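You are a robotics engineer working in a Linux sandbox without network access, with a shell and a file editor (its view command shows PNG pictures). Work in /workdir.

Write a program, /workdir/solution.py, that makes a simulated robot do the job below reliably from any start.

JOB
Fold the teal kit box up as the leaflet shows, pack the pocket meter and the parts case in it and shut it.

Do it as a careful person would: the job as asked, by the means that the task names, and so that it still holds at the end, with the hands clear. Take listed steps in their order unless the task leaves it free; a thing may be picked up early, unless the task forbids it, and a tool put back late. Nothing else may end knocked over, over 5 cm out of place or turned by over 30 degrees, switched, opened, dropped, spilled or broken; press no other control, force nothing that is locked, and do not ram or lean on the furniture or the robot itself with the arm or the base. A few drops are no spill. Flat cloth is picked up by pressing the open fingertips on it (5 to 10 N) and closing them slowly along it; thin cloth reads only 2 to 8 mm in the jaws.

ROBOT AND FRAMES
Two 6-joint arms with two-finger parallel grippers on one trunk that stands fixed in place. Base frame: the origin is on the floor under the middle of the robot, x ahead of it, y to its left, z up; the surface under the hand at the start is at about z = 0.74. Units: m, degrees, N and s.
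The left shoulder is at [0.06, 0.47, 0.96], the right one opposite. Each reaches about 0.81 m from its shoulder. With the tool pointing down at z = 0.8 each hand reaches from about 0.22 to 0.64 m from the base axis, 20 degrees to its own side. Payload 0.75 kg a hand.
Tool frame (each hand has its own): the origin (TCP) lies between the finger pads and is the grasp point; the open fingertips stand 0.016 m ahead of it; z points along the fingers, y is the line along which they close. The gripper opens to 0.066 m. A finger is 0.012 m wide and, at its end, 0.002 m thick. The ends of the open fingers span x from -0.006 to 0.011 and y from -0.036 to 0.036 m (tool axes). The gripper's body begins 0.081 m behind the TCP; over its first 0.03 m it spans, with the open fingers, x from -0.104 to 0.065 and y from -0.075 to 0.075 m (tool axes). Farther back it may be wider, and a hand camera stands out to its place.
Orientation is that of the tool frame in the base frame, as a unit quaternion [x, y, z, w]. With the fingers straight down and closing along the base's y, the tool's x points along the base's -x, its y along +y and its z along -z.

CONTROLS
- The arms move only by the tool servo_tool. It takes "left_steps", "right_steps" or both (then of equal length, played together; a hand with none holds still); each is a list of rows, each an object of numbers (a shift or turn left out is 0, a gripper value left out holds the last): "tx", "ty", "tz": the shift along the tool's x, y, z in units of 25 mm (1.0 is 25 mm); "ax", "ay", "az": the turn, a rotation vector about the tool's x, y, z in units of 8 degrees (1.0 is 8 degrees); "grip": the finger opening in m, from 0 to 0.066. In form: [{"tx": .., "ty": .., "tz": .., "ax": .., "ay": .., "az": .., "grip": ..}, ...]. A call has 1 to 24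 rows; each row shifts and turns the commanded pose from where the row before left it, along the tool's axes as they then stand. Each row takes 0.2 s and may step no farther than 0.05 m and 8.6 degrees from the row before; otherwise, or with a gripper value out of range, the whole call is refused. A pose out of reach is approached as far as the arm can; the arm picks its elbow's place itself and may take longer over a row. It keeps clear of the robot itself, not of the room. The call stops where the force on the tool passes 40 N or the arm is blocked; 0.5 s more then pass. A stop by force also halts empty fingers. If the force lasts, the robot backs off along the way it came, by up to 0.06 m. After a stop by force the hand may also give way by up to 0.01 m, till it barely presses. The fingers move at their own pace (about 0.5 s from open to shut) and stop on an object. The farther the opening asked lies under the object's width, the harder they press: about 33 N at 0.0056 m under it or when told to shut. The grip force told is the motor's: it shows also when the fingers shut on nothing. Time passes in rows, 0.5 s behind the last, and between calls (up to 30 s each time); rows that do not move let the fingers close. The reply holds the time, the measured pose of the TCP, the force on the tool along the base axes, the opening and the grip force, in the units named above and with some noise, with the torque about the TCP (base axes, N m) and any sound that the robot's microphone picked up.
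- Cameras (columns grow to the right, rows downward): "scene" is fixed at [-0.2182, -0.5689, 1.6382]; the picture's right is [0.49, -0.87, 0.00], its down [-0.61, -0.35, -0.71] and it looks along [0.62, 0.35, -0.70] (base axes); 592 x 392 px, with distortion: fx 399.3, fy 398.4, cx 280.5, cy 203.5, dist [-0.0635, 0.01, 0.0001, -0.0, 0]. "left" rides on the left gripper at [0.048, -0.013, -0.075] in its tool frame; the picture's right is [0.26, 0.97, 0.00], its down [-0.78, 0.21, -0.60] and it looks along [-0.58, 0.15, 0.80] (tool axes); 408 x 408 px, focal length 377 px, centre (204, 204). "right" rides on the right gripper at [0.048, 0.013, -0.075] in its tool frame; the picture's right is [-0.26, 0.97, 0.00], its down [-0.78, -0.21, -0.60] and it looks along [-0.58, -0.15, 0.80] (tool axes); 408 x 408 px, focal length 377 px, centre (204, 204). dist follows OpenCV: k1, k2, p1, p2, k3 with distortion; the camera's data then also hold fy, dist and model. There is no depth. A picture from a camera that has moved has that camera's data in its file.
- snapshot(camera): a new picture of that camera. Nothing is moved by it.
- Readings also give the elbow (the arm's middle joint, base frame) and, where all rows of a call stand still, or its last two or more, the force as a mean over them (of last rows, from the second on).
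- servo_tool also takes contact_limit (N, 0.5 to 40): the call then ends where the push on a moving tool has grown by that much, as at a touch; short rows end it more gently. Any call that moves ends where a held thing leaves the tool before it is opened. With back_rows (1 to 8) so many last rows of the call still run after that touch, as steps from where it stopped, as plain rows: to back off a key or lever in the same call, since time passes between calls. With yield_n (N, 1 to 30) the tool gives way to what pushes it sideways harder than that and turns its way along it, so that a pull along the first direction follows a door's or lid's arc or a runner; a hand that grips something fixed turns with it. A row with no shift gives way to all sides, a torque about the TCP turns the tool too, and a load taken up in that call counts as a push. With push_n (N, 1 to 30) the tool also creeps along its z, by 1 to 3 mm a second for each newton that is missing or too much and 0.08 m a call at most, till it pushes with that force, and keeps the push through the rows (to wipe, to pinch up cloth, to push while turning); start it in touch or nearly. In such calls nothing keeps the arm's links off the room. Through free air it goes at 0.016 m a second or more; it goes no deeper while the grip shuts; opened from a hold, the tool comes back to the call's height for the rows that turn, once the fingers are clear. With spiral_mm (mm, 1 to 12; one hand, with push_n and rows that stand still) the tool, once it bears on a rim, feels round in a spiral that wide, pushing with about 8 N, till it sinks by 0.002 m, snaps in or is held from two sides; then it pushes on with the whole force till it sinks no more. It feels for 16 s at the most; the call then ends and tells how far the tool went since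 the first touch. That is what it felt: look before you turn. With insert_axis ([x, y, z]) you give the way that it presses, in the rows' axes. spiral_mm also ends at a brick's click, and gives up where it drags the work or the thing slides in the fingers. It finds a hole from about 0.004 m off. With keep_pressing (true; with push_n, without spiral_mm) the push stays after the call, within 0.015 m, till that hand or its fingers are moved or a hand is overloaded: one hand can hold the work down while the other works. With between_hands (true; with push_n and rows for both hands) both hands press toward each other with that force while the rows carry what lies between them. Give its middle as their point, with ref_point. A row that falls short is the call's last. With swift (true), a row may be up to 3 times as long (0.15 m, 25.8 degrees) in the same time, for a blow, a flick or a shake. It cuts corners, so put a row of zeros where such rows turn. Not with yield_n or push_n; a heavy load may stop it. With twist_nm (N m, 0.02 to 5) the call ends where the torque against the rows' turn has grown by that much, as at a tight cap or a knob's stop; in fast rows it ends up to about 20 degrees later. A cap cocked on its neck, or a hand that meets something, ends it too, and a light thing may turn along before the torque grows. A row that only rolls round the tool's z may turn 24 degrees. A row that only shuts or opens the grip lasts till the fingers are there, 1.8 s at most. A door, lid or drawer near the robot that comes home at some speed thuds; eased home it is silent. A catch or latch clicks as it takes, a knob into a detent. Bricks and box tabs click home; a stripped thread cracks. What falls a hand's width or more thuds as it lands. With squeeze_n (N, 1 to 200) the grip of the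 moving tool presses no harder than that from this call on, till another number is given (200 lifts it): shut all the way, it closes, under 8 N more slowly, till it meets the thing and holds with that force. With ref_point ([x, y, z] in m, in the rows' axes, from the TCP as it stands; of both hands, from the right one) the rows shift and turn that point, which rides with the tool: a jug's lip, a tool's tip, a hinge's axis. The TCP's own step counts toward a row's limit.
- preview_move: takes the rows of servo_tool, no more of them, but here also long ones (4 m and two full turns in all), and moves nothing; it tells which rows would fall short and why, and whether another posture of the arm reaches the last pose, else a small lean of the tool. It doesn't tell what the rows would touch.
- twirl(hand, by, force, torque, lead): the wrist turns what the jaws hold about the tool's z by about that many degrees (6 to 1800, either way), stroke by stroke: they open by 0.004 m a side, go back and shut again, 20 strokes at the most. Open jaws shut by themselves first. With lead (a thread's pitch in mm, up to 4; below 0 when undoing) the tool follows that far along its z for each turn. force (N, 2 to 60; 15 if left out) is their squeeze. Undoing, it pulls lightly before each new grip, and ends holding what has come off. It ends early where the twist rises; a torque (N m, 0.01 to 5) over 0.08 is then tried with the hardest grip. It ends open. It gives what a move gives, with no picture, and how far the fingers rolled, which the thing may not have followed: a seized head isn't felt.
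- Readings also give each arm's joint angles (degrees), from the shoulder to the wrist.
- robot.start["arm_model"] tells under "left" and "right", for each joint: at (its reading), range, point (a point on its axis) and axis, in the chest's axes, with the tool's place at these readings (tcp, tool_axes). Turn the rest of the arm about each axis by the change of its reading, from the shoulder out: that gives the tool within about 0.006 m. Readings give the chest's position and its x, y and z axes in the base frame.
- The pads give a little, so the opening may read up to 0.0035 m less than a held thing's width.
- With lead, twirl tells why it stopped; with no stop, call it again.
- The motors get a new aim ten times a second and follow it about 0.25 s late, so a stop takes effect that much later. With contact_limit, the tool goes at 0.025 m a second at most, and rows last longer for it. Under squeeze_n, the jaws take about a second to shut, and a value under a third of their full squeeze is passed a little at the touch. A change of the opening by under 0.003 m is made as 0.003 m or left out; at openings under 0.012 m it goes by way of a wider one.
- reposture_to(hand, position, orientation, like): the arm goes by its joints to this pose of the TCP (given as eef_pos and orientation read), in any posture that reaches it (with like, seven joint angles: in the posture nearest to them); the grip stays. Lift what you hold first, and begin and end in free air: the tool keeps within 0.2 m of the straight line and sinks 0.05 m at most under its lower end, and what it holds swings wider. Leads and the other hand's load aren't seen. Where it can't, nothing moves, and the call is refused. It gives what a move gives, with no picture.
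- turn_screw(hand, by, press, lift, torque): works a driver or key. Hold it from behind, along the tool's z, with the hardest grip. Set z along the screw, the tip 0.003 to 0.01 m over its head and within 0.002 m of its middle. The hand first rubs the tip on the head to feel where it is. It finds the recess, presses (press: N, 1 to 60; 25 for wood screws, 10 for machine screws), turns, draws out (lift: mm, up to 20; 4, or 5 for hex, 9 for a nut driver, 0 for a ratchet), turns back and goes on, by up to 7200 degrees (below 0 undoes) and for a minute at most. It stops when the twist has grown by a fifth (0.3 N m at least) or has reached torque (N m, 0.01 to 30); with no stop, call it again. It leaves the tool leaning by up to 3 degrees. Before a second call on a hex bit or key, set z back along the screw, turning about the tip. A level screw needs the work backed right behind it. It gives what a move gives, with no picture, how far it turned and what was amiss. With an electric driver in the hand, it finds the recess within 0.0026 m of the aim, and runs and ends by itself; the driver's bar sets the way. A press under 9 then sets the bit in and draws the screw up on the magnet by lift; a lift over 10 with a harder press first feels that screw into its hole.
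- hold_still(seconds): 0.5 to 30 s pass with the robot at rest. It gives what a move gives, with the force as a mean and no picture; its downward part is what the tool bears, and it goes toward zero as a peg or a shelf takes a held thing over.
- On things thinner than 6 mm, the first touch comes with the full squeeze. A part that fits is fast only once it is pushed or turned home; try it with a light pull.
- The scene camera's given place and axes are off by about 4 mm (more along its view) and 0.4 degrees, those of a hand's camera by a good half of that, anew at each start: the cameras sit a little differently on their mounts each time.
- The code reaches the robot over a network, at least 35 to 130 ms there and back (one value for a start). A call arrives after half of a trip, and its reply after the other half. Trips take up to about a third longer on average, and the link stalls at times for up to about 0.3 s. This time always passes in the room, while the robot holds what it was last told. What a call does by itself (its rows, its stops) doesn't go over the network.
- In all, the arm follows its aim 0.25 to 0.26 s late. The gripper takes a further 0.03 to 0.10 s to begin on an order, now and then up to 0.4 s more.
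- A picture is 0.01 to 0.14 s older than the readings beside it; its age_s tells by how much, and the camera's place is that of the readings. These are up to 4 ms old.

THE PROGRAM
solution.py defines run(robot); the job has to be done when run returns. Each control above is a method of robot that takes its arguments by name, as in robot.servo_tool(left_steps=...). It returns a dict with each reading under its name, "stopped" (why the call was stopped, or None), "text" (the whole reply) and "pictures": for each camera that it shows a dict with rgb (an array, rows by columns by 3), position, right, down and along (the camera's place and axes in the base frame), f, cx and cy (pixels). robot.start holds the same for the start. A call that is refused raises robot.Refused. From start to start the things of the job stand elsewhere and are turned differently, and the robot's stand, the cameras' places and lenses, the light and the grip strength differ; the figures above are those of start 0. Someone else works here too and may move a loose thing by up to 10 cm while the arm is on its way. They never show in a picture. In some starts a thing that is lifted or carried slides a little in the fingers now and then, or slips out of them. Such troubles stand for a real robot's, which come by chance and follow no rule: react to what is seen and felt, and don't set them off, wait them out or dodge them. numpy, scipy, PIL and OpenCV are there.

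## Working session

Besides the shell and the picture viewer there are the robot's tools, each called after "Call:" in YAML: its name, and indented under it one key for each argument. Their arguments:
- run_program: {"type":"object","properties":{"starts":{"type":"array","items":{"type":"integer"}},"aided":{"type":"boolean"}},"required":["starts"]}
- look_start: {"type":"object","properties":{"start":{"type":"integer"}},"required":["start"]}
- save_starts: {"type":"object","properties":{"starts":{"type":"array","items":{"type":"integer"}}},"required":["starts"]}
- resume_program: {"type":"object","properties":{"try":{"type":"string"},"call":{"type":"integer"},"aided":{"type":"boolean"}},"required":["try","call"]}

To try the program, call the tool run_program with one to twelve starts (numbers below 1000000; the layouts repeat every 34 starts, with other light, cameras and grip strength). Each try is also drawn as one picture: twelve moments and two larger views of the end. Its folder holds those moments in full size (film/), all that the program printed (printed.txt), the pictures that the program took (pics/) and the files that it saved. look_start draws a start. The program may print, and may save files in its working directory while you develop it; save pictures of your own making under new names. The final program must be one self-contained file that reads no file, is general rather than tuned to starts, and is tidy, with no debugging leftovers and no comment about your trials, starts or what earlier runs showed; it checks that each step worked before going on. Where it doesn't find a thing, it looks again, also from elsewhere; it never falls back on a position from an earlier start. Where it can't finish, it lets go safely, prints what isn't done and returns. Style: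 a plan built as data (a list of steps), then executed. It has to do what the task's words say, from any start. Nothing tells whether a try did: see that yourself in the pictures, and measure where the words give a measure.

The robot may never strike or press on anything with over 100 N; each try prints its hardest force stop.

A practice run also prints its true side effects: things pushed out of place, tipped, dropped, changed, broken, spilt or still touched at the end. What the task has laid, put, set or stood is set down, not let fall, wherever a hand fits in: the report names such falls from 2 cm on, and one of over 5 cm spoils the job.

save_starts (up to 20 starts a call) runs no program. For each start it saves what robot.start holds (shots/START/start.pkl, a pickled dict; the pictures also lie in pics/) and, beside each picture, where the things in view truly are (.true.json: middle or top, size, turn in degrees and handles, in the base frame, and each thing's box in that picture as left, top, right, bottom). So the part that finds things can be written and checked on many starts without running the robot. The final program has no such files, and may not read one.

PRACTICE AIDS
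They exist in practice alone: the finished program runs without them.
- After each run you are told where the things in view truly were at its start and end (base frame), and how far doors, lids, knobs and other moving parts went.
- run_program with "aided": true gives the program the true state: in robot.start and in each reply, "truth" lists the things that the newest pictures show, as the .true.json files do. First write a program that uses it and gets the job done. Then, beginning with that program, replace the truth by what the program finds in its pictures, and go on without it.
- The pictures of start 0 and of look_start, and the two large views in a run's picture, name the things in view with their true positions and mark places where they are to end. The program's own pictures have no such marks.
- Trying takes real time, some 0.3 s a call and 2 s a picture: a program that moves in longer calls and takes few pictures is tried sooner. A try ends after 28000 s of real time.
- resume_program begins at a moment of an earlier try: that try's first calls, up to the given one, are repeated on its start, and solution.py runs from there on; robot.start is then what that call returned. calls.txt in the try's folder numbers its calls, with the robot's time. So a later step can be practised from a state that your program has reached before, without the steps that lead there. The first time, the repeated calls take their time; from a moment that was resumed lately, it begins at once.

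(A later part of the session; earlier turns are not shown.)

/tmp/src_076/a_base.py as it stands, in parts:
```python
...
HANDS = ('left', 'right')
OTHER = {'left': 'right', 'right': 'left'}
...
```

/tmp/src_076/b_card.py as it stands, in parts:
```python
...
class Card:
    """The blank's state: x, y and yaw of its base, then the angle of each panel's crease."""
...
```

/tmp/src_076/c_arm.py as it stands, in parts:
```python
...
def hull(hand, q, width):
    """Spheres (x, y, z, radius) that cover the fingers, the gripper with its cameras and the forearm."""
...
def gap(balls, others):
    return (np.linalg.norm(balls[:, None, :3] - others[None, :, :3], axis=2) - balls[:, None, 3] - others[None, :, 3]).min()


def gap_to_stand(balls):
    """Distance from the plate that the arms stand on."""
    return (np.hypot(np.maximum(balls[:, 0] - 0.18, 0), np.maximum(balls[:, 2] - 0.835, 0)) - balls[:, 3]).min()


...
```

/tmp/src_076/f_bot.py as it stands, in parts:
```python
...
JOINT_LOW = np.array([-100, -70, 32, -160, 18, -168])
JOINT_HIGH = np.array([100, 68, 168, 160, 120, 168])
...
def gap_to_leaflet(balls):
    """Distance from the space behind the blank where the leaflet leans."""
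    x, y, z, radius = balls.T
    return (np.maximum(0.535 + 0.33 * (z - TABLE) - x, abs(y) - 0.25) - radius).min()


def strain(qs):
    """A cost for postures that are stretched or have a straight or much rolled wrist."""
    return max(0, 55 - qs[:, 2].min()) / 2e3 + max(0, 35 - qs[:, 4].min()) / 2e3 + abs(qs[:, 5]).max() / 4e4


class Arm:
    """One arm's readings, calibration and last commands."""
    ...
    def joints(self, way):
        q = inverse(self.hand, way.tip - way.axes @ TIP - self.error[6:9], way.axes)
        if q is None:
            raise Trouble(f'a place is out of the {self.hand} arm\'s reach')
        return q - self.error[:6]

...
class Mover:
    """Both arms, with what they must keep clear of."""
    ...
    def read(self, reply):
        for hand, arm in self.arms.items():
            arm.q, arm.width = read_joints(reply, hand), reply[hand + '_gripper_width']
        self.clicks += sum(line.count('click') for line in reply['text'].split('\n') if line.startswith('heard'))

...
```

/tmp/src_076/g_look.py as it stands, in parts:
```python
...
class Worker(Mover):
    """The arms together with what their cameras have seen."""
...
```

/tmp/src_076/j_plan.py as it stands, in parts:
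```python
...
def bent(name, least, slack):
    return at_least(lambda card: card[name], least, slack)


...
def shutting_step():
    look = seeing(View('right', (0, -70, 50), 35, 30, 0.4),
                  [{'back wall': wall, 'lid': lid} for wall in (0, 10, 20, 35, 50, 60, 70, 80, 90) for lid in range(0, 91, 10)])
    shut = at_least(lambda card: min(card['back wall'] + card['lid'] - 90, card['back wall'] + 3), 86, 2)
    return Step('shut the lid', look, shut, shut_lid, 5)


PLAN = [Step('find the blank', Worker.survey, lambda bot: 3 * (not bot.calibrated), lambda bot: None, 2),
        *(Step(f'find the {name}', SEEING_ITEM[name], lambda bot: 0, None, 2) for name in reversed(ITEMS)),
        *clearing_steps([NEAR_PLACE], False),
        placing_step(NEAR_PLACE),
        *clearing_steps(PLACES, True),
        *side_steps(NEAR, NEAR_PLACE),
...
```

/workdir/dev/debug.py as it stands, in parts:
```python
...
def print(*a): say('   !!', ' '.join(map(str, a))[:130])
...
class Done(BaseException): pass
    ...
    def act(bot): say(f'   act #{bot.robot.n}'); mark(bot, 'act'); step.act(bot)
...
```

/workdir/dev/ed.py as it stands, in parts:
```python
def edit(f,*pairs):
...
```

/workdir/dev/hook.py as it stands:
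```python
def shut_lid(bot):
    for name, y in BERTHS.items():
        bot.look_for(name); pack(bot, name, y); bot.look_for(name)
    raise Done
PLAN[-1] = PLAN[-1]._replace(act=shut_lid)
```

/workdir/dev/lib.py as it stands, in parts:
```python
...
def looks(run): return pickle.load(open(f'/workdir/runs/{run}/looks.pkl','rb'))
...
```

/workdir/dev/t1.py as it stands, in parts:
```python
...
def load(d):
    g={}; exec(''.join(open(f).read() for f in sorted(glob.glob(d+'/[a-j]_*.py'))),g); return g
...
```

```bash
cd /workdir && for d in runs/076_start* runs/075_start{68,69,81,87}; do grep "   look" $d/out.txt | tail -1 | grep -o -E "(bw|lid|fl)=[0-9/?]+" | tr '\n' ' '; echo; done; grep -E "^#4(1[0-9]|2[0-6]) " runs/076_start49/verb.txt | cut -c1-250 | sed -E 's/ fw=.*(bw=[0-9]+ lid=[0-9]+ fl=[0-9]+).*/ \1/' ; echo; grep -E "^#(39[5-9]|40[0-3]) " runs/076_start74/verb.txt | cut -c1-250| sed -E 's/ fw=.*(bw=[0-9]+ lid=[0-9]+ fl=[0-9]+).*/ \1/'; echo; grep -E "^#2(2[6-9]|3[0-9]|4[0-5]) " runs/076_start78/verb.txt | cut -d'|' -f1 | cut -c1-200; sed -n '/^def fold_ear/,/^def /p' src/h_fold.py
```

```text
bw=90 lid=90? fl=90/88 
bw=90 lid=90/93 fl=90? 
bw=100/90 lid=82? fl=90/88 
bw=87 lid=92 fl=90/88 
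bw=90 lid=90/92 fl=90/88 
bw=89 lid=90/92 fl=90? 
bw=90 lid=90? fl=90/88 
bw=90 lid=90? fl=90/88 
bw=99/90 lid=80/92 fl=90? 
bw=89 lid=90/93 fl=90/87 
bw=90 lid=90/92 fl=90/88 
bw=90 lid=90? fl=90/88 
bw=91? lid=90? fl=90/88 
bw=90 lid=90/92 fl=90/88 
bw=91 lid=88/92 fl=90/88 
bw=89 lid=89? fl=90/88 
#410 1140s approach/fly l tip [-1.3 124.2 67.3] err [-1.3 1.2 -0.7] F [2 -1 5] w65.9 q [-31 25 121 -77 38 -51] | [0.371 0.022 1.   ] fw=89 wt=89 iw=90 lid=12 fl=81 fs=89 fwg=88 fbe=88 ns=90 nwg=88 nfe=90 nbe=90
#411 1141s approach/move l tip [0.3 94.4 38.8] err [0.3 1.4 0.8] F [-6 7 6] w65.9 q [-35 31 117 -84 35 -47] | [0.37  0.022 1.   ] bw=8 lid=12 fl=81
#412 1146s approach/fly r tip [-1.4 -350.5 121.7] err [-1.4 1.2 -0.7] F [3 2 5] w0.0 q [-2 11 130 55 55 51] | [0.37  0.021 2.   ] fw=89 wt=89 iw=90 lid=12 fl=81 fs=89 fwg=88 fbe=88 ns=90 nwg=88 nfe=90 nbe=90
#413 1148s approach/move r tip [-0.9 -333.1 23.0] err [-0.9 -1.4 0.5] F [-10 -1 8] w0.0 q [2 29 131 72 45 29] | [0.37  0.021 2.   ] fw=89 wt=89 iw=90 lid=12 fl=81 fs=89 fwg=88 fbe=88 ns=90 nwg=88 nfe=90 nbe=90
#415 1158s shut_lid/tuck_lid r tip [-1.3 8.8 94.0] err [-1.3 1.1 -0.9] F [-8 -12 6] w0.0 q [51 35 94 62 27 92] | [0.37  0.021 2.   ] bw=90 lid=67 fl=81
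#415 1158s shut_lid/tuck_lid l tip [0.3 93.6 39.4] err [0.3 0.6 1.4] F [5 -2 -2] w65.9 q [-35 31 117 -85 35 -46] | [0.37  0.021 2.   ] bw=90 lid=67 fl=81
#416 1162s shut_lid/tuck_lid l tip [-1.4 74.0 57.9] err [-1.4 1.0 -3.1] F [-9 11 1] w65.9 q [-42 28 107 -41 32 -96] | [0.371 0.021 2.   ] bw=90 lid=67 fl=102
#417 1165s shut_lid/tuck_lid l tip [-0.9 78.6 60.8] err [-0.9 -1.4 0.8] F [6 -5 -3] w65.9 q [-40 27 111 -57 31 -79] | [0.372 0.019 2.   ] bw=87 lid=88 fl=90
#417 1165s shut_lid/tuck_lid r tip [0.9 14.6 67.4] err [0.9 -1.2 -2.8] F [-7 -10 7] w0.0 q [51 39 93 67 25 86] | [0.372 0.019 2.   ] bw=87 lid=88 fl=90
#418 1167s tuck_lid/move l tip [-0.3 126.9 99.2] err [-0.3 1.9 -0.8] F [10 -8 -9] w65.9 q [-34 18 117 -51 36 -81] | [0.372 0.019 2.   ] bw=87 lid=88 fl=90
#419 1169s act/shut_lid r tip [-1.2 26.5 54.0] err [-1.2 -0.9 -3.2] F [-8 -12 10] w0.0 q [52 42 90 67 24 87] | [0.372 0.02  2.   ] bw=90 lid=92 fl=88
#421 1202s shut_lid/rise r tip [1.7 29.1 159.7] err [1.7 1.6 2.5] F [-1 -1 -9] w0.0 q [52 30 87 46 31 111] | [0.372 0.02  2.   ] bw=87 lid=92 fl=88
#423 1209s home/fly l tip [-32.1 314.2 179.9] err [-0.6 1.0 -0.1] F [12 -6 -2] w65.9 q [-26 -11 127 -0 54 18] | [0.372 0.02  2.   ] bw=87 lid=92 fl=88
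#424 1214s view/fly r tip [-134.2 -153.4 303.7] err [-0.5 1.4 -0.6] F [9 11 2] w65.9 q [54 -1 93 13 81 31] | [0.372 0.02  2.   ] bw=87 lid=92 fl=88
#426 1218s home/fly r tip [-48.4 -345.4 181.8] err [-0.4 1.6 1.8] F [13 7 0] w65.9 q [28 -11 126 -0 54 -13] | [0.372 0.02  2.   ] bw=87 lid=92 fl=88

#395 1095s shut_lid/tuck_lid l tip [1.2 79.4 58.7] err [1.2 -0.6 -1.3] F [8 -6 -3] w66.0 q [-40 28 110 -55 30 -82] | [0.376 0.02  2.   ] bw=87 lid=86 fl=95
#395 1095s shut_lid/tuck_lid r tip [0.8 15.3 71.0] err [0.8 -0.5 0.8] F [-8 -11 7] w0.0 q [49 39 92 69 28 86] | [0.376 0.02  2.   ] bw=87 lid=86 fl=95
#396 1098s tuck_lid/move l tip [1.7 124.9 99.5] err [1.7 -0.1 -0.5] F [9 -9 -7] w66.0 q [-34 18 116 -51 35 -84] | [0.376 0.02  2.   ] bw=87 lid=86 fl=91
#397 1100s act/shut_lid r tip [0.3 26.9 55.7] err [0.3 -0.6 -1.5] F [-8 -10 7] w0.0 q [50 42 89 69 27 86] | [0.376 0.021 2.   ] bw=90 lid=91 fl=90
#399 1132s shut_lid/rise r tip [1.1 26.9 157.3] err [1.1 -0.6 0.1] F [-1 -1 -9] w0.0 q [50 31 87 51 34 108] | [0.376 0.021 2.   ] bw=90 lid=92 fl=88
#401 1139s home/fly l tip [-34.1 314.1 179.7] err [-1.0 0.5 -0.3] F [11 -8 -1] w66.0 q [-27 -11 128 1 53 14] | [0.376 0.021 2.   ] bw=90 lid=92 fl=88
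#402 1145s view/fly r tip [-132.3 -158.8 302.1] err [2.1 -2.5 -2.0] F [11 12 4] w66.0 q [51 -1 93 17 83 27] | [0.376 0.021 2.   ] fw=89 wt=89 iw=90 bw=90 fl=88 ffe=90 nfe=90 nbe=90

#227 702s fold_ear/bend r tip [48.5 -78.8 81.6] err [-0.2 1.2 1.6] F [-3 -2 -9] w30.0 q [50 48 58 -4 72 56] 
#228 704s view/fly r tip [-9.3 -181.5 201.9] err [1.5 2.3 2.0] F [17 11 -3] w65.9 q [30 29 79 33 91 6] 
#231 712s approach/fly r tip [-97.6 -118.6 86.2] err [2.6 -1.8 0.4] F [10 16 -3] w50.0 q [60 26 96 0 58 175] 
#233 714s approach/move r tip [-97.9 -117.9 65.2] err [5.3 -1.1 39.3] F [0 2 5] w50.0 q [60 29 97 1 55 175] 
#234 715s fold_ear/bend r tip [-99.7 -121.1 41.2] err [3.5 -4.3 15.3] F [2 4 6] w0.0 q [60 31 98 1 52 175] 
#235 718s perform/withdraw r tip [-98.5 -126.2 99.1] err [-1.0 -5.4 -10.9] F [-1 -2 -8] w15.2 q [59 25 95 1 62 175] 
#236 722s perform/withdraw l tip [-1.1 166.7 110.7] err [-0.3 -0.7 0.7] F [-1 0 -9] w65.9 q [-40 14 112 -5 39 28] 
#237 724s home/fly l tip [-46.1 306.5 179.6] err [1.9 0.1 -0.4] F [11 -5 -1] w65.9 q [-26 -10 127 0 54 16] 
#239 729s view/fly r tip [3.7 -173.4 206.6] err [1.8 0.9 2.2] F [14 6 -4] w65.9 q [27 7 124 80 45 55] 
#242 737s home/fly r tip [-41.6 -353.4 179.4] err [-1.0 -0.8 -0.6] F [13 6 -2] w65.9 q [28 -10 127 -1 53 -13] 
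#243 740s press_on/fly l tip [3.7 161.3 75.5] err [1.3 0.5 1.2] F [-9 8 3] w65.9 q [-40 19 112 -6 35 28] 
#244 742s press_on/move l tip [4.2 160.3 13.3] err [1.8 -0.5 1.0] F [0 0 5] w65.9 q [-40 28 114 -9 24 31] 
#245 744s pin/press_on l tip [2.4 159.7 4.6] err [-0.0 -1.1 2.3] F [-4 5 17] w65.5 q [-40 29 114 -11 23 33] 
def fold_ear(bot, hand, side, end):
    name, wall, seen = ear_name(side, end), side_name(side), bot.card[side_name(side)]
    grasp = Grasp(name, (side * 110, end * 121.3), (-side, 0))
    bot.card = bot.card.bent({wall: max(seen, 89 + side)})          # the pinch draws the wall upright
    bend(bot, hand, grasp, [{name: overbend(bot.card, name, 152)}], 10, {name: 95}, 1.5)
    bot.card = bot.card.bent({wall: seen})


def sagging(card):
```

```bash
cd /workdir && ls runs/076_start49/film runs/076_start49/pics | tail -20; python3 - <<'E'
import cv2,glob,numpy as np
ims=[cv2.imread(sorted(glob.glob(f'/workdir/runs/076_start{k}/pics/*_right.png'))[-1]) for k in (49,74,47)]
cv2.imwrite('/workdir/view/a.png',np.hstack(ims))
E
```

```text
430_left.json
430_left.png
433_right.json
433_right.png
436_right.json
436_right.png
438_right.json
438_right.png
443_right.json
443_right.png
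451_left.json
451_left.png
454_right.json
454_right.png
456_right.json
456_right.png
459_left.json
459_left.png
476_right.json
476_right.png
```

View /workdir/view/a.png

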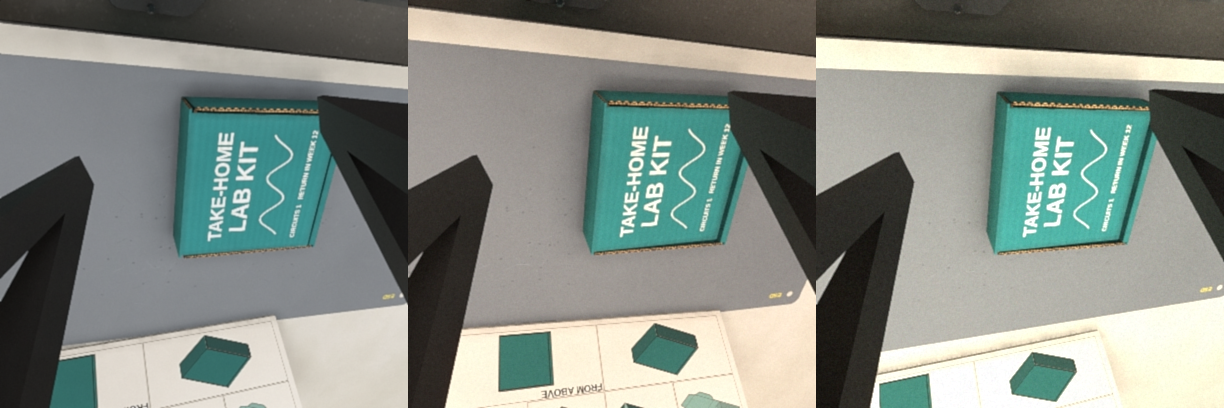

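```bash
cd /workdir && sed -n '1,/^def fold_ear/p' src/h_fold.py | sed -n '/^Grasp/,/^def prise/p' | head -90; grep -A8 "^17 " runs/076_start78/out.txt | cut -c1-200; cat res
```

```text
Grasp = namedtuple('Grasp', 'panel point along run_up', defaults=(0.06,))       # on the flat blank
OUTER, INNER = 1, -1
WALL, WALL_TOP, LID = 49.2, 6.7, 163.1                              # heights of the panels
FLAP_GRASP = Grasp('flap', (0, -313.7), (0, 1))
BASE_HOLD = Hold('right', (0, -33, 3), -92, -40, 0, 17)             # with its slimmer side toward the left hand


class Section:
    """An upright plane across a crease of the base: millimetres outward from it and up from the table."""

    def __init__(self, card, crease, outward):
        self.origin, self.outward = card.at(*crease), card.axes @ (*outward, 0)

    def vector(self, v):
        return self.outward * v[0] + UP * v[1]

    def at(self, point):
        return self.origin + self.vector(point) / 1000

    def way(self, point, lean, opening, force=(0, 0), finger=OUTER):
        """A tool that leans to point inward, with its outer or its inner fingertip on a point."""
        across, half = self.vector(polar(-lean)), finger * opening / 2000
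        return Way(self.at(point) - across * half, aim(self.vector(polar(-lean - 90)), across), opening / 1000,
                   self.vector(force), np.array([0, half, 0]))


def chain(*links):
    """The end of links (length, angle) that start at a crease."""
    return (0, HALF_CARD) + sum(length * polar(angle) for length, angle in links)


def pinned(bot, hold):
    """Whether the card is held as asked; any other hold is given up."""
    for hand, arm in bot.arms.items():
        if arm.hold and (arm.hold != hold or np.linalg.norm(arm.tip - bot.card.at(*hold.spot)) > 0.02):
            bot.release(hand)
    return hold is None or bot.arms[hold.hand].hold == hold


def pin(bot, hold):
    """Have one hand pin the card down."""
    bot.home(OTHER[hold.hand])
    way = Way(bot.card.at(*hold.spot), tool(bot.card.yaw + hold.heading, hold.tilt), hold.grip)
    bot.press_on(hold.hand, bot.choose(hold.hand, either_way_round([way]), first=0.003)[0], hold.force)
    bot.arms[hold.hand].hold, bot.arms[hold.hand].pressing = hold, hold.force


def sweep(card, pose, step):
    """The card on its straight way to another x, y and yaw."""
    change = np.subtract(pose, card.state[:3])
    count = int((np.hypot(*change[:2]) + abs(change[2]) * 0.004) / step) + 2
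    return [card.placed(card.state[:3] + change * t) for t in np.linspace(0, 1, count)]


def drag(bot, pose):
    """Slide the blank over the mat under the fingertips of both hands."""
    cards, paths, force = sweep(bot.card, pose, 0.006), {}, 6
    front = (110, 165, 60) if bot.card[ear_name(FAR, FRONT)] < 45 else (110, 165) if bot.card['front wall'] < 20 else (35,)
    back = (-200, -260, -165) if bot.card['back wall'] + bot.card['lid'] < 12 else (-35,)
    pinned(bot, None)
    bot.home('right')
    for hand, spots in (('left', front), ('right', back)):
        options = [[Way(card.at(x, y, 3), tool(card.yaw - heading * SIDE[hand], tilt), OPEN) for card in cards]
                   for y in spots for x in (0, 42, -42) if x == 0 or abs(y) > 150 or bot.card[side_name(np.sign(x))] < 20
                   for heading, tilt in ((60, 15), (90, 15), (40, 25), (75, 30))]
        ways = bot.choose(hand, options, thin=len(cards) // 3, first=0.0003)
        bot.press_on(hand, ways[0], force)
        onward = unit(ways[-1].tip - ways[0].tip + 1e-9)
        ways.append(shifted(ways[-1], onward * 0.005))          # the fingers slip a little
        paths[hand] = [shifted(on_corner(way), UP * -0.001, force=(0.4 * onward - UP) * force) for way in ways]
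    bot.play({hand: ways[1:] for hand, ways in paths.items()})
    bot.card = cards[-1]
    for hand in HANDS:
        bot.rise(hand, 0.08)


def prise(bot, hand, section, length, push, angle):
17 #229 704s fold in the near back ear
   act #229
   >> #231 right hand out of reach, approached as far as the arm can: row 1 (row 1: joint 6 at its end (1 is at the shoulder); short by 0.004 m and 3.0 degrees)
   >> #233 right hand out of reach, approached as far as the arm can: row 3 (row 3: joint 6 at its end (1 is at the shoulder); short by 0.011 m and 1.0 degrees)
   >> #234 right hand out of reach, approached as far as the arm can: row 2 (row 2: joint 6 at its end (1 is at the shoulder); short by 0.026 m and 2.0 degrees)
   !! fold in the near back ear: the fingers have missed the near back ear
   look #240 0.93 pose [374 22] -0.5 err [-4.3 -3.7] -0.5 fs=88 ffe=91? fbe=88 ns=87? nfe=91 nbe=-28
   look #247 0.97 pose [375 23] -0.7 err [-3.3 -2.8] -0.7 fs=88 ffe=91 fbe=88 ns=86/85 nfe=92 nbe=-29
   act #247
#!/usr/bin/env python3
# res RUN_startK CALL : prepare resuming at that call
import sys,pickle
d='/workdir/runs/'+sys.argv[1]
st=[s for s in map(pickle.loads,pickle.load(open(d+'/states.pkl','rb'))) if s['n']==int(sys.argv[2])][-1]
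pickle.dump(st,open('/workdir/dev/resume%s.pkl'%d.split('start')[-1],'wb')); print(st['index'],st['what'],st['t'])
```

```bash
cd /workdir && sed -n '/^def overbend/,/^def fold_ear/p;/^def pinch_way/,/^def overbend/p' src/h_fold.py | head -70; grep -n "^def " src/h_fold.py | tr '\n' ' '; head -40 dev/fake.py
```

```text
def overbend(card, name, usual):
    """How far to bend a crease so that it springs back to upright: farther if it has fallen short before."""
    return usual + (np.clip(88 - card[name], 0, 10) if card[name] > 65 else 0)


def raise_side(bot, side):
    """Sweep a side wall well past upright with one finger and keep it there until the crease has set."""
    name, section = side_name(side), Section(bot.card, (side * 86.5, 50), (side, 0))
    start, top = max(15, bot.card[name] - 5), overbend(bot.card, name, 140 - 2 * side)

    def way(angle, share=1.0, out=0):
        edge = chain((48.9, angle), (HALF_CARD, angle - 90))
        point = edge + 12 * polar(-97) if angle < 83 else edge - 11 * polar(angle)
        force = np.interp(angle, [10, 30, 125, 150], [2, 3, 3, 10]) * polar(90 + max(angle, 80 + angle / 9))
        return section.way((point[0] + out, max(point[1], 3)), 7, np.interp(angle, [50, 120, 150], [50, 22, 4]), force * share)

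    forth = [way(angle) for angle in np.linspace(start, top, int((top - start) / 6) + 2)]
    bot.approach('left', [way(start - 12, 0, 8)] + forth, UP * 0.05)
    bot.run('left', forth, 0.45)
    bot.wait(30)
    bot.run('left', [way(*key) for key in zip(np.linspace(top - 12, 74, 7), (0.6, 0.3, 0, 0, 0, 0, 0))], 0.45)
    bot.card = bot.card.bent({name: 87})
    bot.rise('left', 0.05)


def pinching(card, grasp, force=0.0):
    """The way of shut fingers that have a panel between them and push it the way that it folds."""
    panel = [NAMES.index(grasp.panel)]
    normal = card.turns[panel[0], :, 2]
    return Way(card.points(panel, [grasp.point])[0], aim(card.vectors(panel, [grasp.along])[0], -normal), 0.0, normal * force)


def folding(card, grasp, stations, force=0.0):
    """Ways that carry a pinched panel through stations (angles of creases), and the card at their end."""
    ways = []
    for angles in stations:
        end = card.bent(angles)
        distance = np.linalg.norm(pinching(end, grasp).tip - pinching(card, grasp).tip)
        count = int(max(abs(end.state - card.state).max() / 7, distance / 0.018)) + 1
        ways += [pinching(Card(state), grasp, force) for state in np.linspace(card.state, end.state, count + 1)[1:]]
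        card = end
    return ways, card


def bend(bot, hand, grasp, stations, dwell, back, force=0.0, entry=None):
    """Pinch a panel, fold it through stations, wait for the crease to set, ease back and let go."""
    start = pinching(bot.card, grasp)
    forth, card = folding(bot.card, grasp, stations, force)
    ease, card = folding(card, grasp, [back])
    if entry:
        bot.approach(hand, entry + forth, UP * 0.04)
        bot.run(hand, through(entry, 0.008))
    else:
        bot.approach(hand, [start._replace(grip=0.05)] + forth, start.axes[:, 2] * -grasp.run_up)
    bot.run(hand, [start] * 4)
    if not 0.0005 < bot.arms[hand].width < 0.006:
        raise Trouble(f'the fingers have missed the {grasp.panel}')
    bot.run(hand, forth)
    bot.wait(dwell)
    away = [shifted(ease[-1], ease[-1].axes[:, 2] * -d / 1000, grip=0.03) for d in (0, 0, 0, 10, 25, 40, 55)]
    bot.card = card
    bot.run(hand, ease + away)


def fold_ear(bot, hand, side, end):
30:def chain(*links): 35:def pinned(bot, hold): 43:def pin(bot, hold): 51:def sweep(card, pose, step): 58:def drag(bot, pose): 80:def prise(bot, hand, section, length, push, angle): 98:def prise_side(bot, side): 102:def prise_front(bot): 106:def prise_lid(bot): 110:def overbend(card, name, usual): 115:def raise_side(bot, side): 135:def pinching(card, grasp, force=0.0): 142:def folding(card, grasp, stations, force=0.0): 154:def bend(bot, hand, grasp, stations, dwell, back, force=0.0, entry=None): 174:def fold_ear(bot, hand, side, end): 182:def sagging(card): 187:def fold_wing(bot, side): 195:def fold_flap(bot): 203:def edge_height(card, name, y): 207:def raise_lid(bot): 219:def front_roll(card): 223:def rolling_ways(section, card): 250:def astride(section, span, z, opening, down=0.0, inward=0.0): 255:def roll_front(bot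): 266:def seat_front(bot, section, span): 286:def lock_front(bot): 306:def on_lid(card, wall, lid, reach, force, off=2): 314:def at_front(card, y, z, tilt, force): 319:def strokes(way, card, *keys): 323:def lifting_keys(card): 339:def tuck_lid(bot): 360:def shut_lid(bot): # kinematic stand-in: checks the planning on the saved starts
import sys,pickle,json,glob,os,numpy as np
os.chdir('/tmp')
exec(''.join(open(f).read() for f in sorted(glob.glob('/workdir/src/[a-j]_*.py'))))
class Fake:
    class Refused(Exception): pass
    def __init__(s,k):
        s.start=pickle.load(open(f'/workdir/shots/{k}/start.pkl','rb')); s.cmd={h:forward(h,read_joints(s.start,h))[:2] for h in HANDS}; s.g={h:0.066 for h in HANDS}; s.t=0; s.n=0
    def reply(s):
        r=dict(text='',stopped=None,t=s.t); s.n+=1
        for h in HANDS:
            if inverse(h,*s.cmd[h]) is None: print('      cmd out of reach',h)
            p,R=forward(h,bot.arms[h].goal)[:2]
            r[h+'_eef_pos']=p; r[h+'_orientation']=Rotation.from_matrix(R).as_quat(); r[h+'_gripper_width']=max(s.g[h],0.002) if s.g[h]!=0.046 else 0.05
        return r
    def servo_tool(s,**kw):
        for h in HANDS:
            rows=kw.get(h+'_steps',[]); assert len(rows)<=24
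            for r in rows:
                p,R=s.cmd[h]; d=np.array([r['tx'],r['ty'],r['tz']])*0.025; a=np.array([r['ax'],r['ay'],r['az']])*8; assert np.linalg.norm(d)<=0.05 and np.linalg.norm(a)<=8.6
                s.cmd[h]=(p+R@d,R@turn(a)); s.g[h]=r['grip']
        s.t+=0.5+0.2*max(len(kw.get(h+'_steps',[])) for h in HANDS); return s.reply()
    def reposture_to(s,hand,position,orientation): s.cmd[hand]=(np.array(position),Rotation.from_quat(orientation).as_matrix()); bot.arms[hand].goal=bot.arms[hand].q; return s.reply()
    def hold_still(s,seconds): s.t+=seconds; return s.reply()
class Pic:
    green=blue=np.zeros((408,408)); clear=np.ones((408,408)); q=None
    def project(s,p): return np.full((len(p),2),100.)
def snap(self,hand=None): p=Pic(); p.q=hand and self.arms[hand].q; p.hand=hand; return p
Worker.snapshot=snap
lies_at=lambda *a:True
def look(self,view,scans=()):
    if not self.arms[OTHER[view.hand]].hold: self.home(OTHER[view.hand])
    self.card_view(view)
_look=Worker.look; Worker.look=look; _look_for=Worker.look_for
def why(self,h,qs,w):
    arm,other=self.arms[h],self.arms[OTHER[h]].hull(); best=(9,)
    for q in qs:
        b=arm.hull(q,w); best=min(best,*[(round(v*1000),n,tuple(map(int,q))) for n,v in (('other',gap(b,other)-0.008),('stand',gap_to_stand(b)-0.004),('leaflet',gap_to_leaflet(b)+0.01),('joint',np.minimum(q-JOINT_LOW,JOINT_HIGH-q).min()/1000))])
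    return best
_choose=Mover.choose
```

```bash
cd /workdir && cat > dev/t8.py <<'E'
import glob,pickle
exec(''.join(open(f).read() for f in sorted(glob.glob('/workdir/src/[a-j]_*.py'))))
np.set_printoptions(precision=0,suppress=True,linewidth=200)
class Stop(Exception): pass
def why(self,h,qs,ws):
    arm,other=self.arms[h],self.arms[OTHER[h]].hull(); o={}
    for q,w in zip(qs,ws):
        b=arm.hull(q,w)
        for n,v in (('other',gap(b,other)-0.008),('stand',gap_to_stand(b)-0.004),('leaf',(gap_to_leaflet(b)+0.02)/2),('joint',np.minimum(q-JOINT_LOW,JOINT_HIGH-q).min()/1000)): o[n]=min(o.get(n,999),round(v*1000))
    return o
def choose(self,hand,options,*a,**k):
    for ways in options:
        qs=np.array([self.arms[hand].joints(w) for w in ways]); print('   ',why(self,hand,qs,[w.grip for w in ways]),'q6',qs[[0,-1],5],'jump',abs(np.diff(qs,axis=0)).max().round(),'strain %.4f'%strain(qs),end='')
    print(); raise Stop
Mover.choose=choose
for d in sorted(glob.glob('/workdir/runs/076_start*')):
    for st in map(pickle.loads,pickle.load(open(d+'/states.pkl','rb'))):
        if st['what']!='act' or st['index']!=17: continue
        bot=Worker.__new__(Worker); bot.card=Card(st['card']); bot.arms={}
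        for h in HANDS: a=bot.arms[h]=Arm.__new__(Arm); vars(a).update(st['arms'][h])
        print(d[-2:],'nbe %.0f'%bot.card['near back ear'],end='')
        try: PLAN[17].act(bot)
        except Stop: pass
E
python3 dev/t8.py
```

```text
39 nbe -11    {'other': 92, 'stand': 29, 'leaf': 107, 'joint': -13} q6 [ -19. -181.] jump 7.0 strain 0.0045    {'other': 40, 'stand': 29, 'leaf': 87, 'joint': 8} q6 [160.  -1.] jump 7.0 strain 0.0040
47 nbe -12    {'other': 89, 'stand': 30, 'leaf': 106, 'joint': -10} q6 [ -14. -178.] jump 7.0 strain 0.0044    {'other': 36, 'stand': 30, 'leaf': 86, 'joint': 2} q6 [166.   2.] jump 7.0 strain 0.0041
48 nbe -10    {'other': 89, 'stand': 31, 'leaf': 105, 'joint': -10} q6 [ -17. -178.] jump 7.0 strain 0.0044    {'other': 37, 'stand': 31, 'leaf': 85, 'joint': 5} q6 [163.   2.] jump 7.0 strain 0.0041
49 nbe -12    {'other': 89, 'stand': 29, 'leaf': 107, 'joint': -10} q6 [ -15. -178.] jump 7.0 strain 0.0044    {'other': 37, 'stand': 28, 'leaf': 87, 'joint': 3} q6 [165.   2.] jump 7.0 strain 0.0041
52 nbe -15    {'other': 92, 'stand': 32, 'leaf': 104, 'joint': -9} q6 [ -12. -177.] jump 7.0 strain 0.0044    {'other': 40, 'stand': 31, 'leaf': 84, 'joint': 0} q6 [168.   3.] jump 8.0 strain 0.0042
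53 nbe -15    {'other': 95, 'stand': 28, 'leaf': 107, 'joint': -13} q6 [ -14. -181.] jump 8.0 strain 0.0045    {'other': 42, 'stand': 27, 'leaf': 88, 'joint': 3} q6 [165.  -1.] jump 8.0 strain 0.0041
70 nbe -10    {'other': 93, 'stand': 29, 'leaf': 107, 'joint': -8} q6 [ -15. -176.] jump 7.0 strain 0.0044    {'other': 40, 'stand': 28, 'leaf': 87, 'joint': 3} q6 [165.   4.] jump 7.0 strain 0.0041
74 nbe -13    {'other': 92, 'stand': 30, 'leaf': 106, 'joint': -12} q6 [-16. 180.] jump 354.0 strain 0.0045    {'other': 40, 'stand': 29, 'leaf': 87, 'joint': 4} q6 [164.   0.] jump 8.0 strain 0.0041
75 nbe -13    {'other': 95, 'stand': 31, 'leaf': 106, 'joint': -11} q6 [-18. 179.] jump 354.0 strain 0.0045    {'other': 42, 'stand': 30, 'leaf': 86, 'joint': 6} q6 [162.  -1.] jump 8.0 strain 0.0041
78 nbe -28    {'other': 85, 'stand': 36, 'leaf': 99, 'joint': -11} q6 [ -1. 179.] jump 354.0 strain 0.0045    {'other': 30, 'stand': 35, 'leaf': 78, 'joint': -11} q6 [179.  -0.] jump 8.0 strain 0.0045
78 nbe -29    {'other': 86, 'stand': 24, 'leaf': 106, 'joint': -8} q6 [   6. -176.] jump 8.0 strain 0.0044    {'other': 33, 'stand': 22, 'leaf': 86, 'joint': -10} q6 [-174.    4.] jump 352.0 strain 0.0045
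79 nbe -11    {'other': 93, 'stand': 30, 'leaf': 106, 'joint': -11} q6 [ -16. -179.] jump 7.0 strain 0.0045    {'other': 40, 'stand': 29, 'leaf': 86, 'joint': 4} q6 [164.   1.] jump 7.0 strain 0.0041
80 nbe -12    {'other': 93, 'stand': 29, 'leaf': 106, 'joint': -10} q6 [ -15. -178.] jump 7.0 strain 0.0045    {'other': 40, 'stand': 29, 'leaf': 87, 'joint': 4} q6 [164.   2.] jump 7.0 strain 0.0041
```

```bash
cd /workdir && python3 - <<'E'
exec(open('/workdir/dev/ed.py').read())
edit('h_fold.py',
("""    bot.card = bot.card.bent({wall: max(seen, 89 + side)})          # the pinch draws the wall upright
""","""    bot.card = bot.card.bent({wall: max(seen, 89 + side), name: max(bot.card[name], -12)})      # the pinch draws both in
"""))
edit('j_plan.py',("card['back wall'] + 3), 86, 2)","card['back wall'] - 2), 86, 3)"))
import pickle,numpy as np
st=[s for s in map(pickle.loads,pickle.load(open('/workdir/runs/076_start49/states.pkl','rb')))][-1]
L=[l for l in pickle.load(open('/workdir/runs/076_start49/looks.pkl','rb')) if l['kind']=='track'][-1]
st['card']=L['result']; st['n']=426
st['arms']={h:dict(error=a['error'],bias=a['bias'],hold=None,sure=False) for h,a in st['arms'].items()}
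pickle.dump(st,open('/workdir/dev/resume49.pkl','wb')); print(st['index'])
E
python3 dev/t8.py | grep ^78 | cut -c1-250; tail -3 runs/076_start49/calls.txt; ./mk
```

```text
28
78 nbe -28    {'other': 85, 'stand': 41, 'leaf': 99, 'joint': -11} q6 [-19. 179.] jump 354.0 strain 0.0045    {'other': 30, 'stand': 41, 'leaf': 78, 'joint': 7} q6 [161.  -0.] jump 7.0 strain 0.0040
78 nbe -29    {'other': 86, 'stand': 29, 'leaf': 106, 'joint': -8} q6 [ -12. -176.] jump 7.0 strain 0.0044    {'other': 33, 'stand': 28, 'leaf': 86, 'joint': 1} q6 [167.   4.] jump 7.0 strain 0.0042
424 1214.2 s servo_tool
425 1214.3 s snapshot
426 1217.8 s servo_tool
1931 solution.py
```

Call:
resume_program:
  try: "076_start49"
  call: 426
  aided: true

```text
start 49: the program ran to its end; ended at 1345 s after 29 calls; force stops 0; side effects: none; picture: runs/077_start49/film.png
truly, at the start (base frame, m): teal kit box middle [0.398, 0.018, 0.741], turned 156.0 degrees; pocket meter middle [0.366, 0.356, 0.748], turned 156.0 degrees; teal kit box inside top [0.398, 0.017, 0.743], turned 156.0 degrees; parts case middle [0.478, -0.325, 0.748], turned -111.0 degrees; teal kit box lid middle [0.309, -0.18, 0.741], turned to -0.0 degrees (shut 90.0, open 0.0); teal kit box back wall middle [0.353, -0.083, 0.741], turned to -0.0 degrees (shut 90.0, open 0.0); teal kit box right lid wing middle [0.216, -0.142, 0.741], turned to 0.0 degrees (shut 90.0, open 0.0); teal kit box left lid wing middle [0.4, -0.224, 0.741], turned to 0.0 degrees (shut 90.0, open 0.0); teal kit box right front ear middle [0.343, 0.166, 0.741], turned to -0.0 degrees (shut 90.0, open 0.0); teal kit box right back ear middle [0.252, -0.037, 0.741], turned to 0.0 degrees (shut 90.0, open 0.0); teal kit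 box left back ear middle [0.454, -0.128, 0.741], turned to 0.0 degrees (shut 90.0, open 0.0); teal kit box right side middle [0.297, 0.064, 0.741], turned to 0.0 degrees (shut 90.0, open 0.0); teal kit box lid flap middle [0.268, -0.273, 0.741], turned to 0.0 degrees (shut 90.0, open 0.0); teal kit box front wall middle [0.444, 0.12, 0.741], turned to -0.0 degrees (shut 90.0, open 0.0); teal kit box wall top middle [0.455, 0.145, 0.741], turned to -0.0 degrees (shut 90.0, open 0.0); teal kit box inner wall middle [0.467, 0.17, 0.741], turned to -0.0 degrees (shut 90.0, open 0.0)
truly, at the end (base frame, m): orange pulley middle [0.401, 0.525, 0.762], turned 180.0 degrees; teal kit box wall top middle [0.369, 0.103, 0.791], turned to 89.1 degrees (shut 90.0, open 0.0); pulley rest middle [0.4, 0.525, 0.745], turned -90.0 degrees; teal kit box front wall middle [0.369, 0.106, 0.766], turned to 89.4 degrees (shut 90.0, open 0.0); teal kit box inner wall middle [0.369, 0.099, 0.766], turned to 90.1 degrees (shut 90.0, open 0.0); teal kit box lid flap middle [0.369, 0.095, 0.764], turned to 86.4 degrees (shut 90.0, open 0.0); teal kit box back wall middle [0.375, -0.067, 0.766], turned to 88.8 degrees (shut 90.0, open 0.0); white bearing cap middle [0.439, 0.617, 0.762], turned -90.0 degrees; teal kit box lid middle [0.372, 0.014, 0.787], turned to 93.5 degrees (shut 90.0, open 0.0); teal kit box right side middle [0.285, 0.017, 0.766], turned to 89.5 degrees (shut 90.0, open 0.0); teal kit box right lid wing middle [0.289, 0.013, 0.768], turned to 87.9 degrees (shut 90.0, open 0.0); white bearing post middle [0.511, 0.617, 0.773], turned -90.0 degrees; teal kit box left side middle [0.458, 0.022, 0.766], turned to 89.5 degrees (shut 90.0, open 0.0); teal kit box left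 lid wing middle [0.455, 0.019, 0.768], turned to 88.0 degrees (shut 90.0, open 0.0); green brush holder middle [0.434, 0.673, 0.777], turned -90.0 degrees; motor parts holder middle [0.475, 0.645, 0.75], turned -90.0 degrees
truly, parts that move: teal kit box lid turns from 90 (shut) to 0 (open) degrees: -0 at the start, -0.2 to 93.5 on the way, 93.5 at the end; teal kit box back wall turns from 90 (shut) to 0 (open) degrees: -0 at the start, -3 to 90.5 on the way, 88.8 at the end; teal kit box right lid wing turns from 90 (shut) to 0 (open) degrees: 0 at the start, 0 to 147.3 on the way, 87.9 at the end; teal kit box left lid wing turns from 90 (shut) to 0 (open) degrees: 0 at the start, 0 to 147.8 on the way, 88 at the end; teal kit box right front ear turns from 90 (shut) to 0 (open) degrees: -0 at the start, -26.1 to 152.5 on the way, 89.6 at the end; teal kit box right back ear turns from 90 (shut) to 0 (open) degrees: 0 at the start, -26.1 to 151.8 on the way, 89.5 at the end; teal kit box left back ear turns from 90 (shut) to 0 (open) degrees: 0 at the start, -27.9 to 149 on the way, 89.5 at the end; teal kit box right side turns from 90 (shut) to 0 (open) degrees: 0 at the start, 0 to 145.5 on the way, 89.5 at the end
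```

```bash
cd /workdir && cut -c1-200 runs/077_start49/out.txt; grep -E "shut_lid" runs/077_start49/verb.txt | cut -c1-250 | sed -E 's/ fw=.*(bw=[0-9]+ lid=[0-9]+ fl=[0-9]+).*/ \1/'; ls runs | tail -2; diff -r /tmp/src_076 src
```

```text
28 #426 1218s shut the lid
   look #429 0.91 pose [369 19] 1.4 err [-2.7 -1.4] -0.6 fw=90 wt=92/89 iw=90 bw=87 lid=92 fl=90/88 fs=92? fwg=90? ffe=89 fbe=88? ns=88/90 nwg=90/88 nfe=91/90 nbe=91
   act #429
   look #433 0.98 pose [367 15] 1.5 err [-4.8 -4.8] -0.5 fw=90 wt=92/89 iw=90 bw=88 lid=91 fl=90/88 fs=91/90 fwg=90/88 ffe=89 fbe=88? ns=90 nwg=90/88 nfe=91/90 nbe=91
   look #442 0.96 pose [370 18] 1.5 err [-2.4 -1.7] -0.5 fw=91 wt=92/89 iw=90 bw=87 lid=90/93 fl=90/87 fs=92? fwg=90? ffe=89 fbe=88 ns=88/90 nwg=90/88 nfe=91/90 nbe=91
   act #442
   look #445 0.98 pose [367 16] 1.5 err [-5.0 -4.4] -0.5 fw=90 wt=92/89 iw=90 bw=88 lid=91/93 fl=90/87 fs=91/90 fwg=90/88 ffe=89 fbe=88? ns=90 nwg=90/88 nfe=91/90 nbe=91
   look #454 0.97 pose [369 18] 1.5 err [-2.7 -1.7] -0.5 fw=90 wt=92/89 iw=90 bw=89 lid=91/94 fl=90/86 fs=92? fwg=90? ffe=89 fbe=88 ns=88/90 nwg=90/88 nfe=91/90 nbe=91
   !! The box is folded, packed and shut.
end #455 1345s real 136s cpu 7s
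#438 1244s act/shut_lid r tip [-1.9 25.3 53.9] err [-1.9 -2.2 -3.3] F [-10 -12 9] w0.0 q [52 41 91 68 25 86] | [0.372 0.02  2.   ] bw=89 lid=93 fl=87
#440 1276s shut_lid/rise r tip [1.6 26.0 157.1] err [1.6 -1.5 -0.1] F [-1 -2 -9] w0.0 q [52 30 88 46 32 110] | [0.372 0.02  2.   ] bw=87 lid=93 fl=87
#450 1303s act/shut_lid r tip [-0.6 25.3 53.8] err [-0.6 -2.1 -3.4] F [-9 -11 8] w0.0 q [52 42 90 67 25 86] | [0.372 0.02  2.   ] bw=89 lid=94 fl=86
#452 1336s shut_lid/rise r tip [1.0 25.5 154.7] err [1.0 -1.9 -2.5] F [-1 -2 -8] w0.0 q [52 31 88 47 32 109] | [0.372 0.02  2.   ] bw=89 lid=94 fl=86
076_start80
077_start49
diff -r /tmp/src_076/h_fold.py src/h_fold.py
177c177
<     bot.card = bot.card.bent({wall: max(seen, 89 + side)})          # the pinch draws the wall upright
---
>     bot.card = bot.card.bent({wall: max(seen, 89 + side), name: max(bot.card[name], -12)})      # the pinch draws both in
diff -r /tmp/src_076/j_plan.py src/j_plan.py
99c99
<     shut = at_least(lambda card: min(card['back wall'] + card['lid'] - 90, card['back wall'] + 3), 86, 2)
---
>     shut = at_least(lambda card: min(card['back wall'] + card['lid'] - 90, card['back wall'] - 2), 86, 3)
```

```bash
cd /workdir && cp /tmp/src_076/j_plan.py src/j_plan.py && sed -n '1,8p;78,109p;180,305p' src/h_fold.py
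```

```text
# ---------------------------------------------------------------- handling the card

Hold = namedtuple('Hold', 'hand spot heading tilt grip force')      # a hand that pins the card down
Grasp = namedtuple('Grasp', 'panel point along run_up', defaults=(0.06,))       # on the flat blank
OUTER, INNER = 1, -1
WALL, WALL_TOP, LID = 49.2, 6.7, 163.1                              # heights of the panels
FLAP_GRASP = Grasp('flap', (0, -313.7), (0, 1))
BASE_HOLD = Hold('right', (0, -33, 3), -92, -40, 0, 17)             # with its slimmer side toward the left hand


def prise(bot, hand, section, length, push, angle):
    """Catch a flat panel's cut edge with one fingertip and lever it up, so that it no longer lies flat."""
    def way(point, force=(0, 0)):
        return section.way(point, 9, 50, force)

    lever = [way(chain((length, a), (HALF_CARD, a - 90)) - (0, 3), polar(a + 90) * min(1, a / 14) * 130 / length - polar(a) * push)
             for a in np.linspace(0, angle, 15)]
    bot.approach(hand, [way((length + 7, 5))] + lever, UP * 0.035)
    bot.run(hand, [way((length + 7, z), (0, -2)) for z in (2, 0, -2, -3)], 0.6)
    floor = (bot.arms[hand].tip - way((length + 7, 0)).tip)[2] * 1000
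    bot.run(hand, [way((length + out, floor - 0.5), (-force, -1.5))
                   for out, force in ((7, 0), (5, 0.5), (3, 1), (1, 2), (-1, 3), (-2, 4), (-2, 5))], 0.6)
    caught = bot.arms[hand].tip - way((length, 0)).tip
    bot.run(hand, [shifted(w, caught) for w in lever], 0.6)
    top = length * polar(angle)
    bot.run(hand, through([way(top + (6, 0)), way((length + 10, top[1]))], 0.03), 0.6)


def prise_side(bot, side):
    prise(bot, 'left', Section(bot.card, (side * 86.5, 50), (side, 0)), 48.9, 5.5, 40)


def prise_front(bot):
    prise(bot, 'left', Section(bot.card, (0, 86.5), (0, 1)), 102.6, 3.5, 45)


def prise_lid(bot):
    prise(bot, 'right', Section(bot.card, (0, -86.5), (0, -1)), 252.6, 2.5, 45)




def sagging(card):
    """Whether the lid is too low for the gripper to get at its wings and its flap."""
    return card['flap'] < 40 and edge_height(card, 'lid', -299) < 65


def fold_wing(bot, side):
    name = wing_name(side)
    grasp = Grasp(name, (side * 112, -261.7), polar(90 + side * 20), 0.045)
    if sagging(bot.card):
        return raise_lid(bot)
    bend(bot, 'right', grasp, [{name: overbend(bot.card, name, 152)}], 15, {name: 95})


def fold_flap(bot):
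    if sagging(bot.card):
        return raise_lid(bot)
    stations = [{'back wall': 5, 'lid': 0, 'flap': 106}, {'flap': overbend(bot.card, 'flap', 138)}]
    bend(bot, 'right', FLAP_GRASP, stations, 10, {'back wall': 30, 'flap': 85})
    bot.card = bot.card.bent({'back wall': 8, 'lid': 12, 'flap': 82})


def edge_height(card, name, y):
    return (card.points([NAMES.index(name)], [(0, y)])[0, 2] - TABLE) * 1000 - HALF_CARD


def raise_lid(bot):
    """Break in the lid's creases, so that it stands off the table; a low lid is scooped up with one finger."""
    entry, height = None, edge_height(bot.card, 'flap', -339)
    if height < 60:
        section, low = Section(bot.card, (0, -86.5), (0, -1)), np.clip(height / 4.4 - 2, 0, 1.4)
        entry = [section.way(chain((reach, angle)) + (0, 0.5), lean, 40) for reach, angle, lean in (
            (266, low, 45), (240, low, 45), (240, 3, 48), (238, 7, 52), (235, 12, 57), (231, 17, 62), (227, 22, 65))]
        bot.card = bot.card.bent({'back wall': 22, 'lid': 0, 'flap': 0})
    bend(bot, 'right', FLAP_GRASP, [{'back wall': 91, 'lid': 0, 'flap': 0}], 10, {'back wall': 53}, entry=entry)
    bot.card = bot.card.bent({'back wall': 28, 'lid': 15})


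def front_roll(card):
    return min(card['wall top'] + card['inner wall'], 2 * card['front wall'])


def rolling_ways(section, card):
    """The inner finger lifts the front by its inner wall and rolls that over, while the outer one backs the wall."""
    def way(point, lean, opening, force=(0, 0)):
        return section.way(point, lean, opening, force, INNER)

    def behind(wall, roll):
        reach = np.interp(roll, [20, 90, 95, 140], [32, 28, 28, 40]) + (90 - wall) / 20
        return chain((WALL, wall), (WALL_TOP, wall + roll / 2), (reach, wall + roll), (2.5, wall + roll - 90))

    ways, rolled = [], min(90, card['wall top'] + card['inner wall'])
    if card['front wall'] < 25:
        z = np.clip(edge_height(card, 'inner wall', 189) - 7, 2.5, 8)
        ways += [way(point, 45, 0) for point in ((118.5, z + 0.5), (111.5, z), (104.5, z), (97.5, z), (93.5, z + 2.5))]
    for wall in np.arange(10 if ways else min(70, card['front wall'] // 5 * 5 - 15), 91, 5):
        point = behind(wall, max(wall / 4.5, rolled))
        ways.append(way(point, 45, np.clip((point[1] - 20 + rolled / 3) * 0.9, 0, 49), polar(wall + 90) * 2))
    for roll in np.arange(25, 141, 5):
        point, force = behind(90, roll), polar(180 + roll)
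        across = (HALF_CARD, np.interp(roll, [95, 140], [22, 24])) - point
        if roll > 90:
            ways.append(way(point, np.degrees(np.arctan2(-across[1], across[0])), np.linalg.norm(across) - 2, force * 4 - (4, 0)))
        elif roll > rolled:
            ways.append(way(point, 45, 49, force * 4.5))
    return ways + [astride(section, span, z, span, 1.5, 2)
                   for span, z in ((41, 22), (41, 17), (39, 13), (36, 10), (33, 8), (30, 6), (27, 4), (25, 2.5))]


def astride(section, span, z, opening, down=0.0, inward=0.0):
    """The way of upright fingers on both sides of the front, the outer one at its wall if they are span apart."""
    return section.way((HALF_CARD - span / 2, z), 0, 0, (-inward, -down))._replace(grip=opening / 1000)


def roll_front(bot):
    """Stand the front wall up, roll the inner wall down over the ears and close the two walls together."""
    section = Section(bot.card, (0, 86.5), (0, 1))
    ways = rolling_ways(section, bot.card)
    bot.approach('left', ways, UP * 0.04 + section.outward * 0.01)
    bot.clicks = bot.presses = 0
    bot.run('left', ways[1:], 0.4)
    bot.card = bot.card.bent({'front wall': 90, 'wall top': 80, 'inner wall': 98})
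    seat_front(bot, section, 25)


def seat_front(bot, section, span):
    """From astride the front, pinch it together at its foot and stroke the tabs down into their slots."""
    for _ in range(3):
        bot.run('left', [astride(section, span, 2, span, 2)] * 2
                + [astride(section, max(10, width + 3), 3, max(0, width), 1) for width in np.arange(span - 4, -16, -4)], 0.4)
        span = bot.arms['left'].width * 1000 + 8
        if span < 20.5:
            try:
                bot.run('left', [astride(section, 10, 3, 0, 1)] * 4, squeeze_n=3)
                bot.run('left', [astride(section, 10, z, 20) for z in (3, 3, 3, 6, 9, 12)])
                bot.run('left', [astride(section, 10, 12 - 1.5 * k, 0, 2 * k) for k in [0] * 8 + [1, 2, 3, 4, 4]], squeeze_n=5)
            finally:
                bot.run('left', [bot.arms['left'].way._replace(grip=0.02)] * 3, squeeze_n=200)
        if bot.clicks >= 2:
            break
    opening = 30 if span < 20.5 else 66
    bot.run('left', [astride(section, opening - 16, 6, opening)] * 4)
    bot.rise('left', 0.08)


def lock_front(bot):
    """Press on the wall top, so that the tabs click into their slots; after a press in vain they are seated anew."""
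    def way(z, force=0):
        return Way(bot.card.at(0, 81, z), aim(-UP, bot.card.x), 0.05, -UP * force)

    if front_roll(bot.card) < 150:
        pin(bot, BASE_HOLD)
        return roll_front(bot)
    bot.home('right')
    if bot.presses:
        section = Section(bot.card, (0, 86.5), (0, 1))
        bot.approach('left', [astride(section, 19, 8, 44)], UP * 0.07)
        seat_front(bot, section, 20)
    bot.approach('left', [way(57)], UP * 0.03)
    bot.run('left', [way(53 - force / 6, force) for force in (4, 4, 8, 8, 12, 12, 16, 16, 20, 20)])
    bot.card = bot.card.bent({'front wall': 90, 'wall top': 90, 'inner wall': 90})
    bot.presses += 1
    bot.rise('left')
```

```bash
cd /workdir && ./mk clean && python3 - <<'E'
import ast,re,collections
src=open('solution.py').read(); t=ast.parse(src)
loads=collections.Counter(n.id for n in ast.walk(t) if isinstance(n,ast.Name) and isinstance(n.ctx,ast.Load))
attrs=collections.Counter(n.attr for n in ast.walk(t) if isinstance(n,ast.Attribute) and isinstance(n.ctx,ast.Load))
for n in ast.walk(t):
    if isinstance(n,(ast.FunctionDef,ast.ClassDef)) and not n.name.startswith('__') and not loads[n.name] and not attrs[n.name]: print('unused def',n.name)
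    if isinstance(n,ast.Name) and isinstance(n.ctx,ast.Store) and n.id!='_' and not loads[n.id]: print('unused name',n.id,n.lineno)
    if isinstance(n,ast.Attribute) and isinstance(n.ctx,ast.Store) and not attrs[n.attr]: print('unused attr',n.attr,n.lineno)
    if isinstance(n,ast.FunctionDef):
        used={m.id for m in ast.walk(n) if isinstance(m,ast.Name) and isinstance(m.ctx,ast.Load)}
        for a in n.args.args:
            if a.arg not in used: print('unused arg',n.name,a.arg)
        for m in ast.walk(n):
            if isinstance(m,ast.Name) and isinstance(m.ctx,ast.Store) and m.id!='_' and m.id not in used: print('unused local',n.name,m.id)
    if isinstance(n,(ast.Import,ast.ImportFrom)):
        for a in n.names:
            if not loads[a.asname or a.name]: print('unused import',a.name)
print('longest line',max(map(len,src.split('\n'))), 'open/truth/pickle:',re.findall(r'\bopen\(|truth|pickle',src))
E
grep -n "#" solution.py | grep -v -- "-----" | cut -d'#' -f2- | wc -l; grep -n -i -E "trial|start [0-9]|run [0-9]|debug|todo" solution.py
```

```text
1810 solution.py
unused local fly arm
unused name LID 1169
longest line 137 open/truth/pickle: []
36
```

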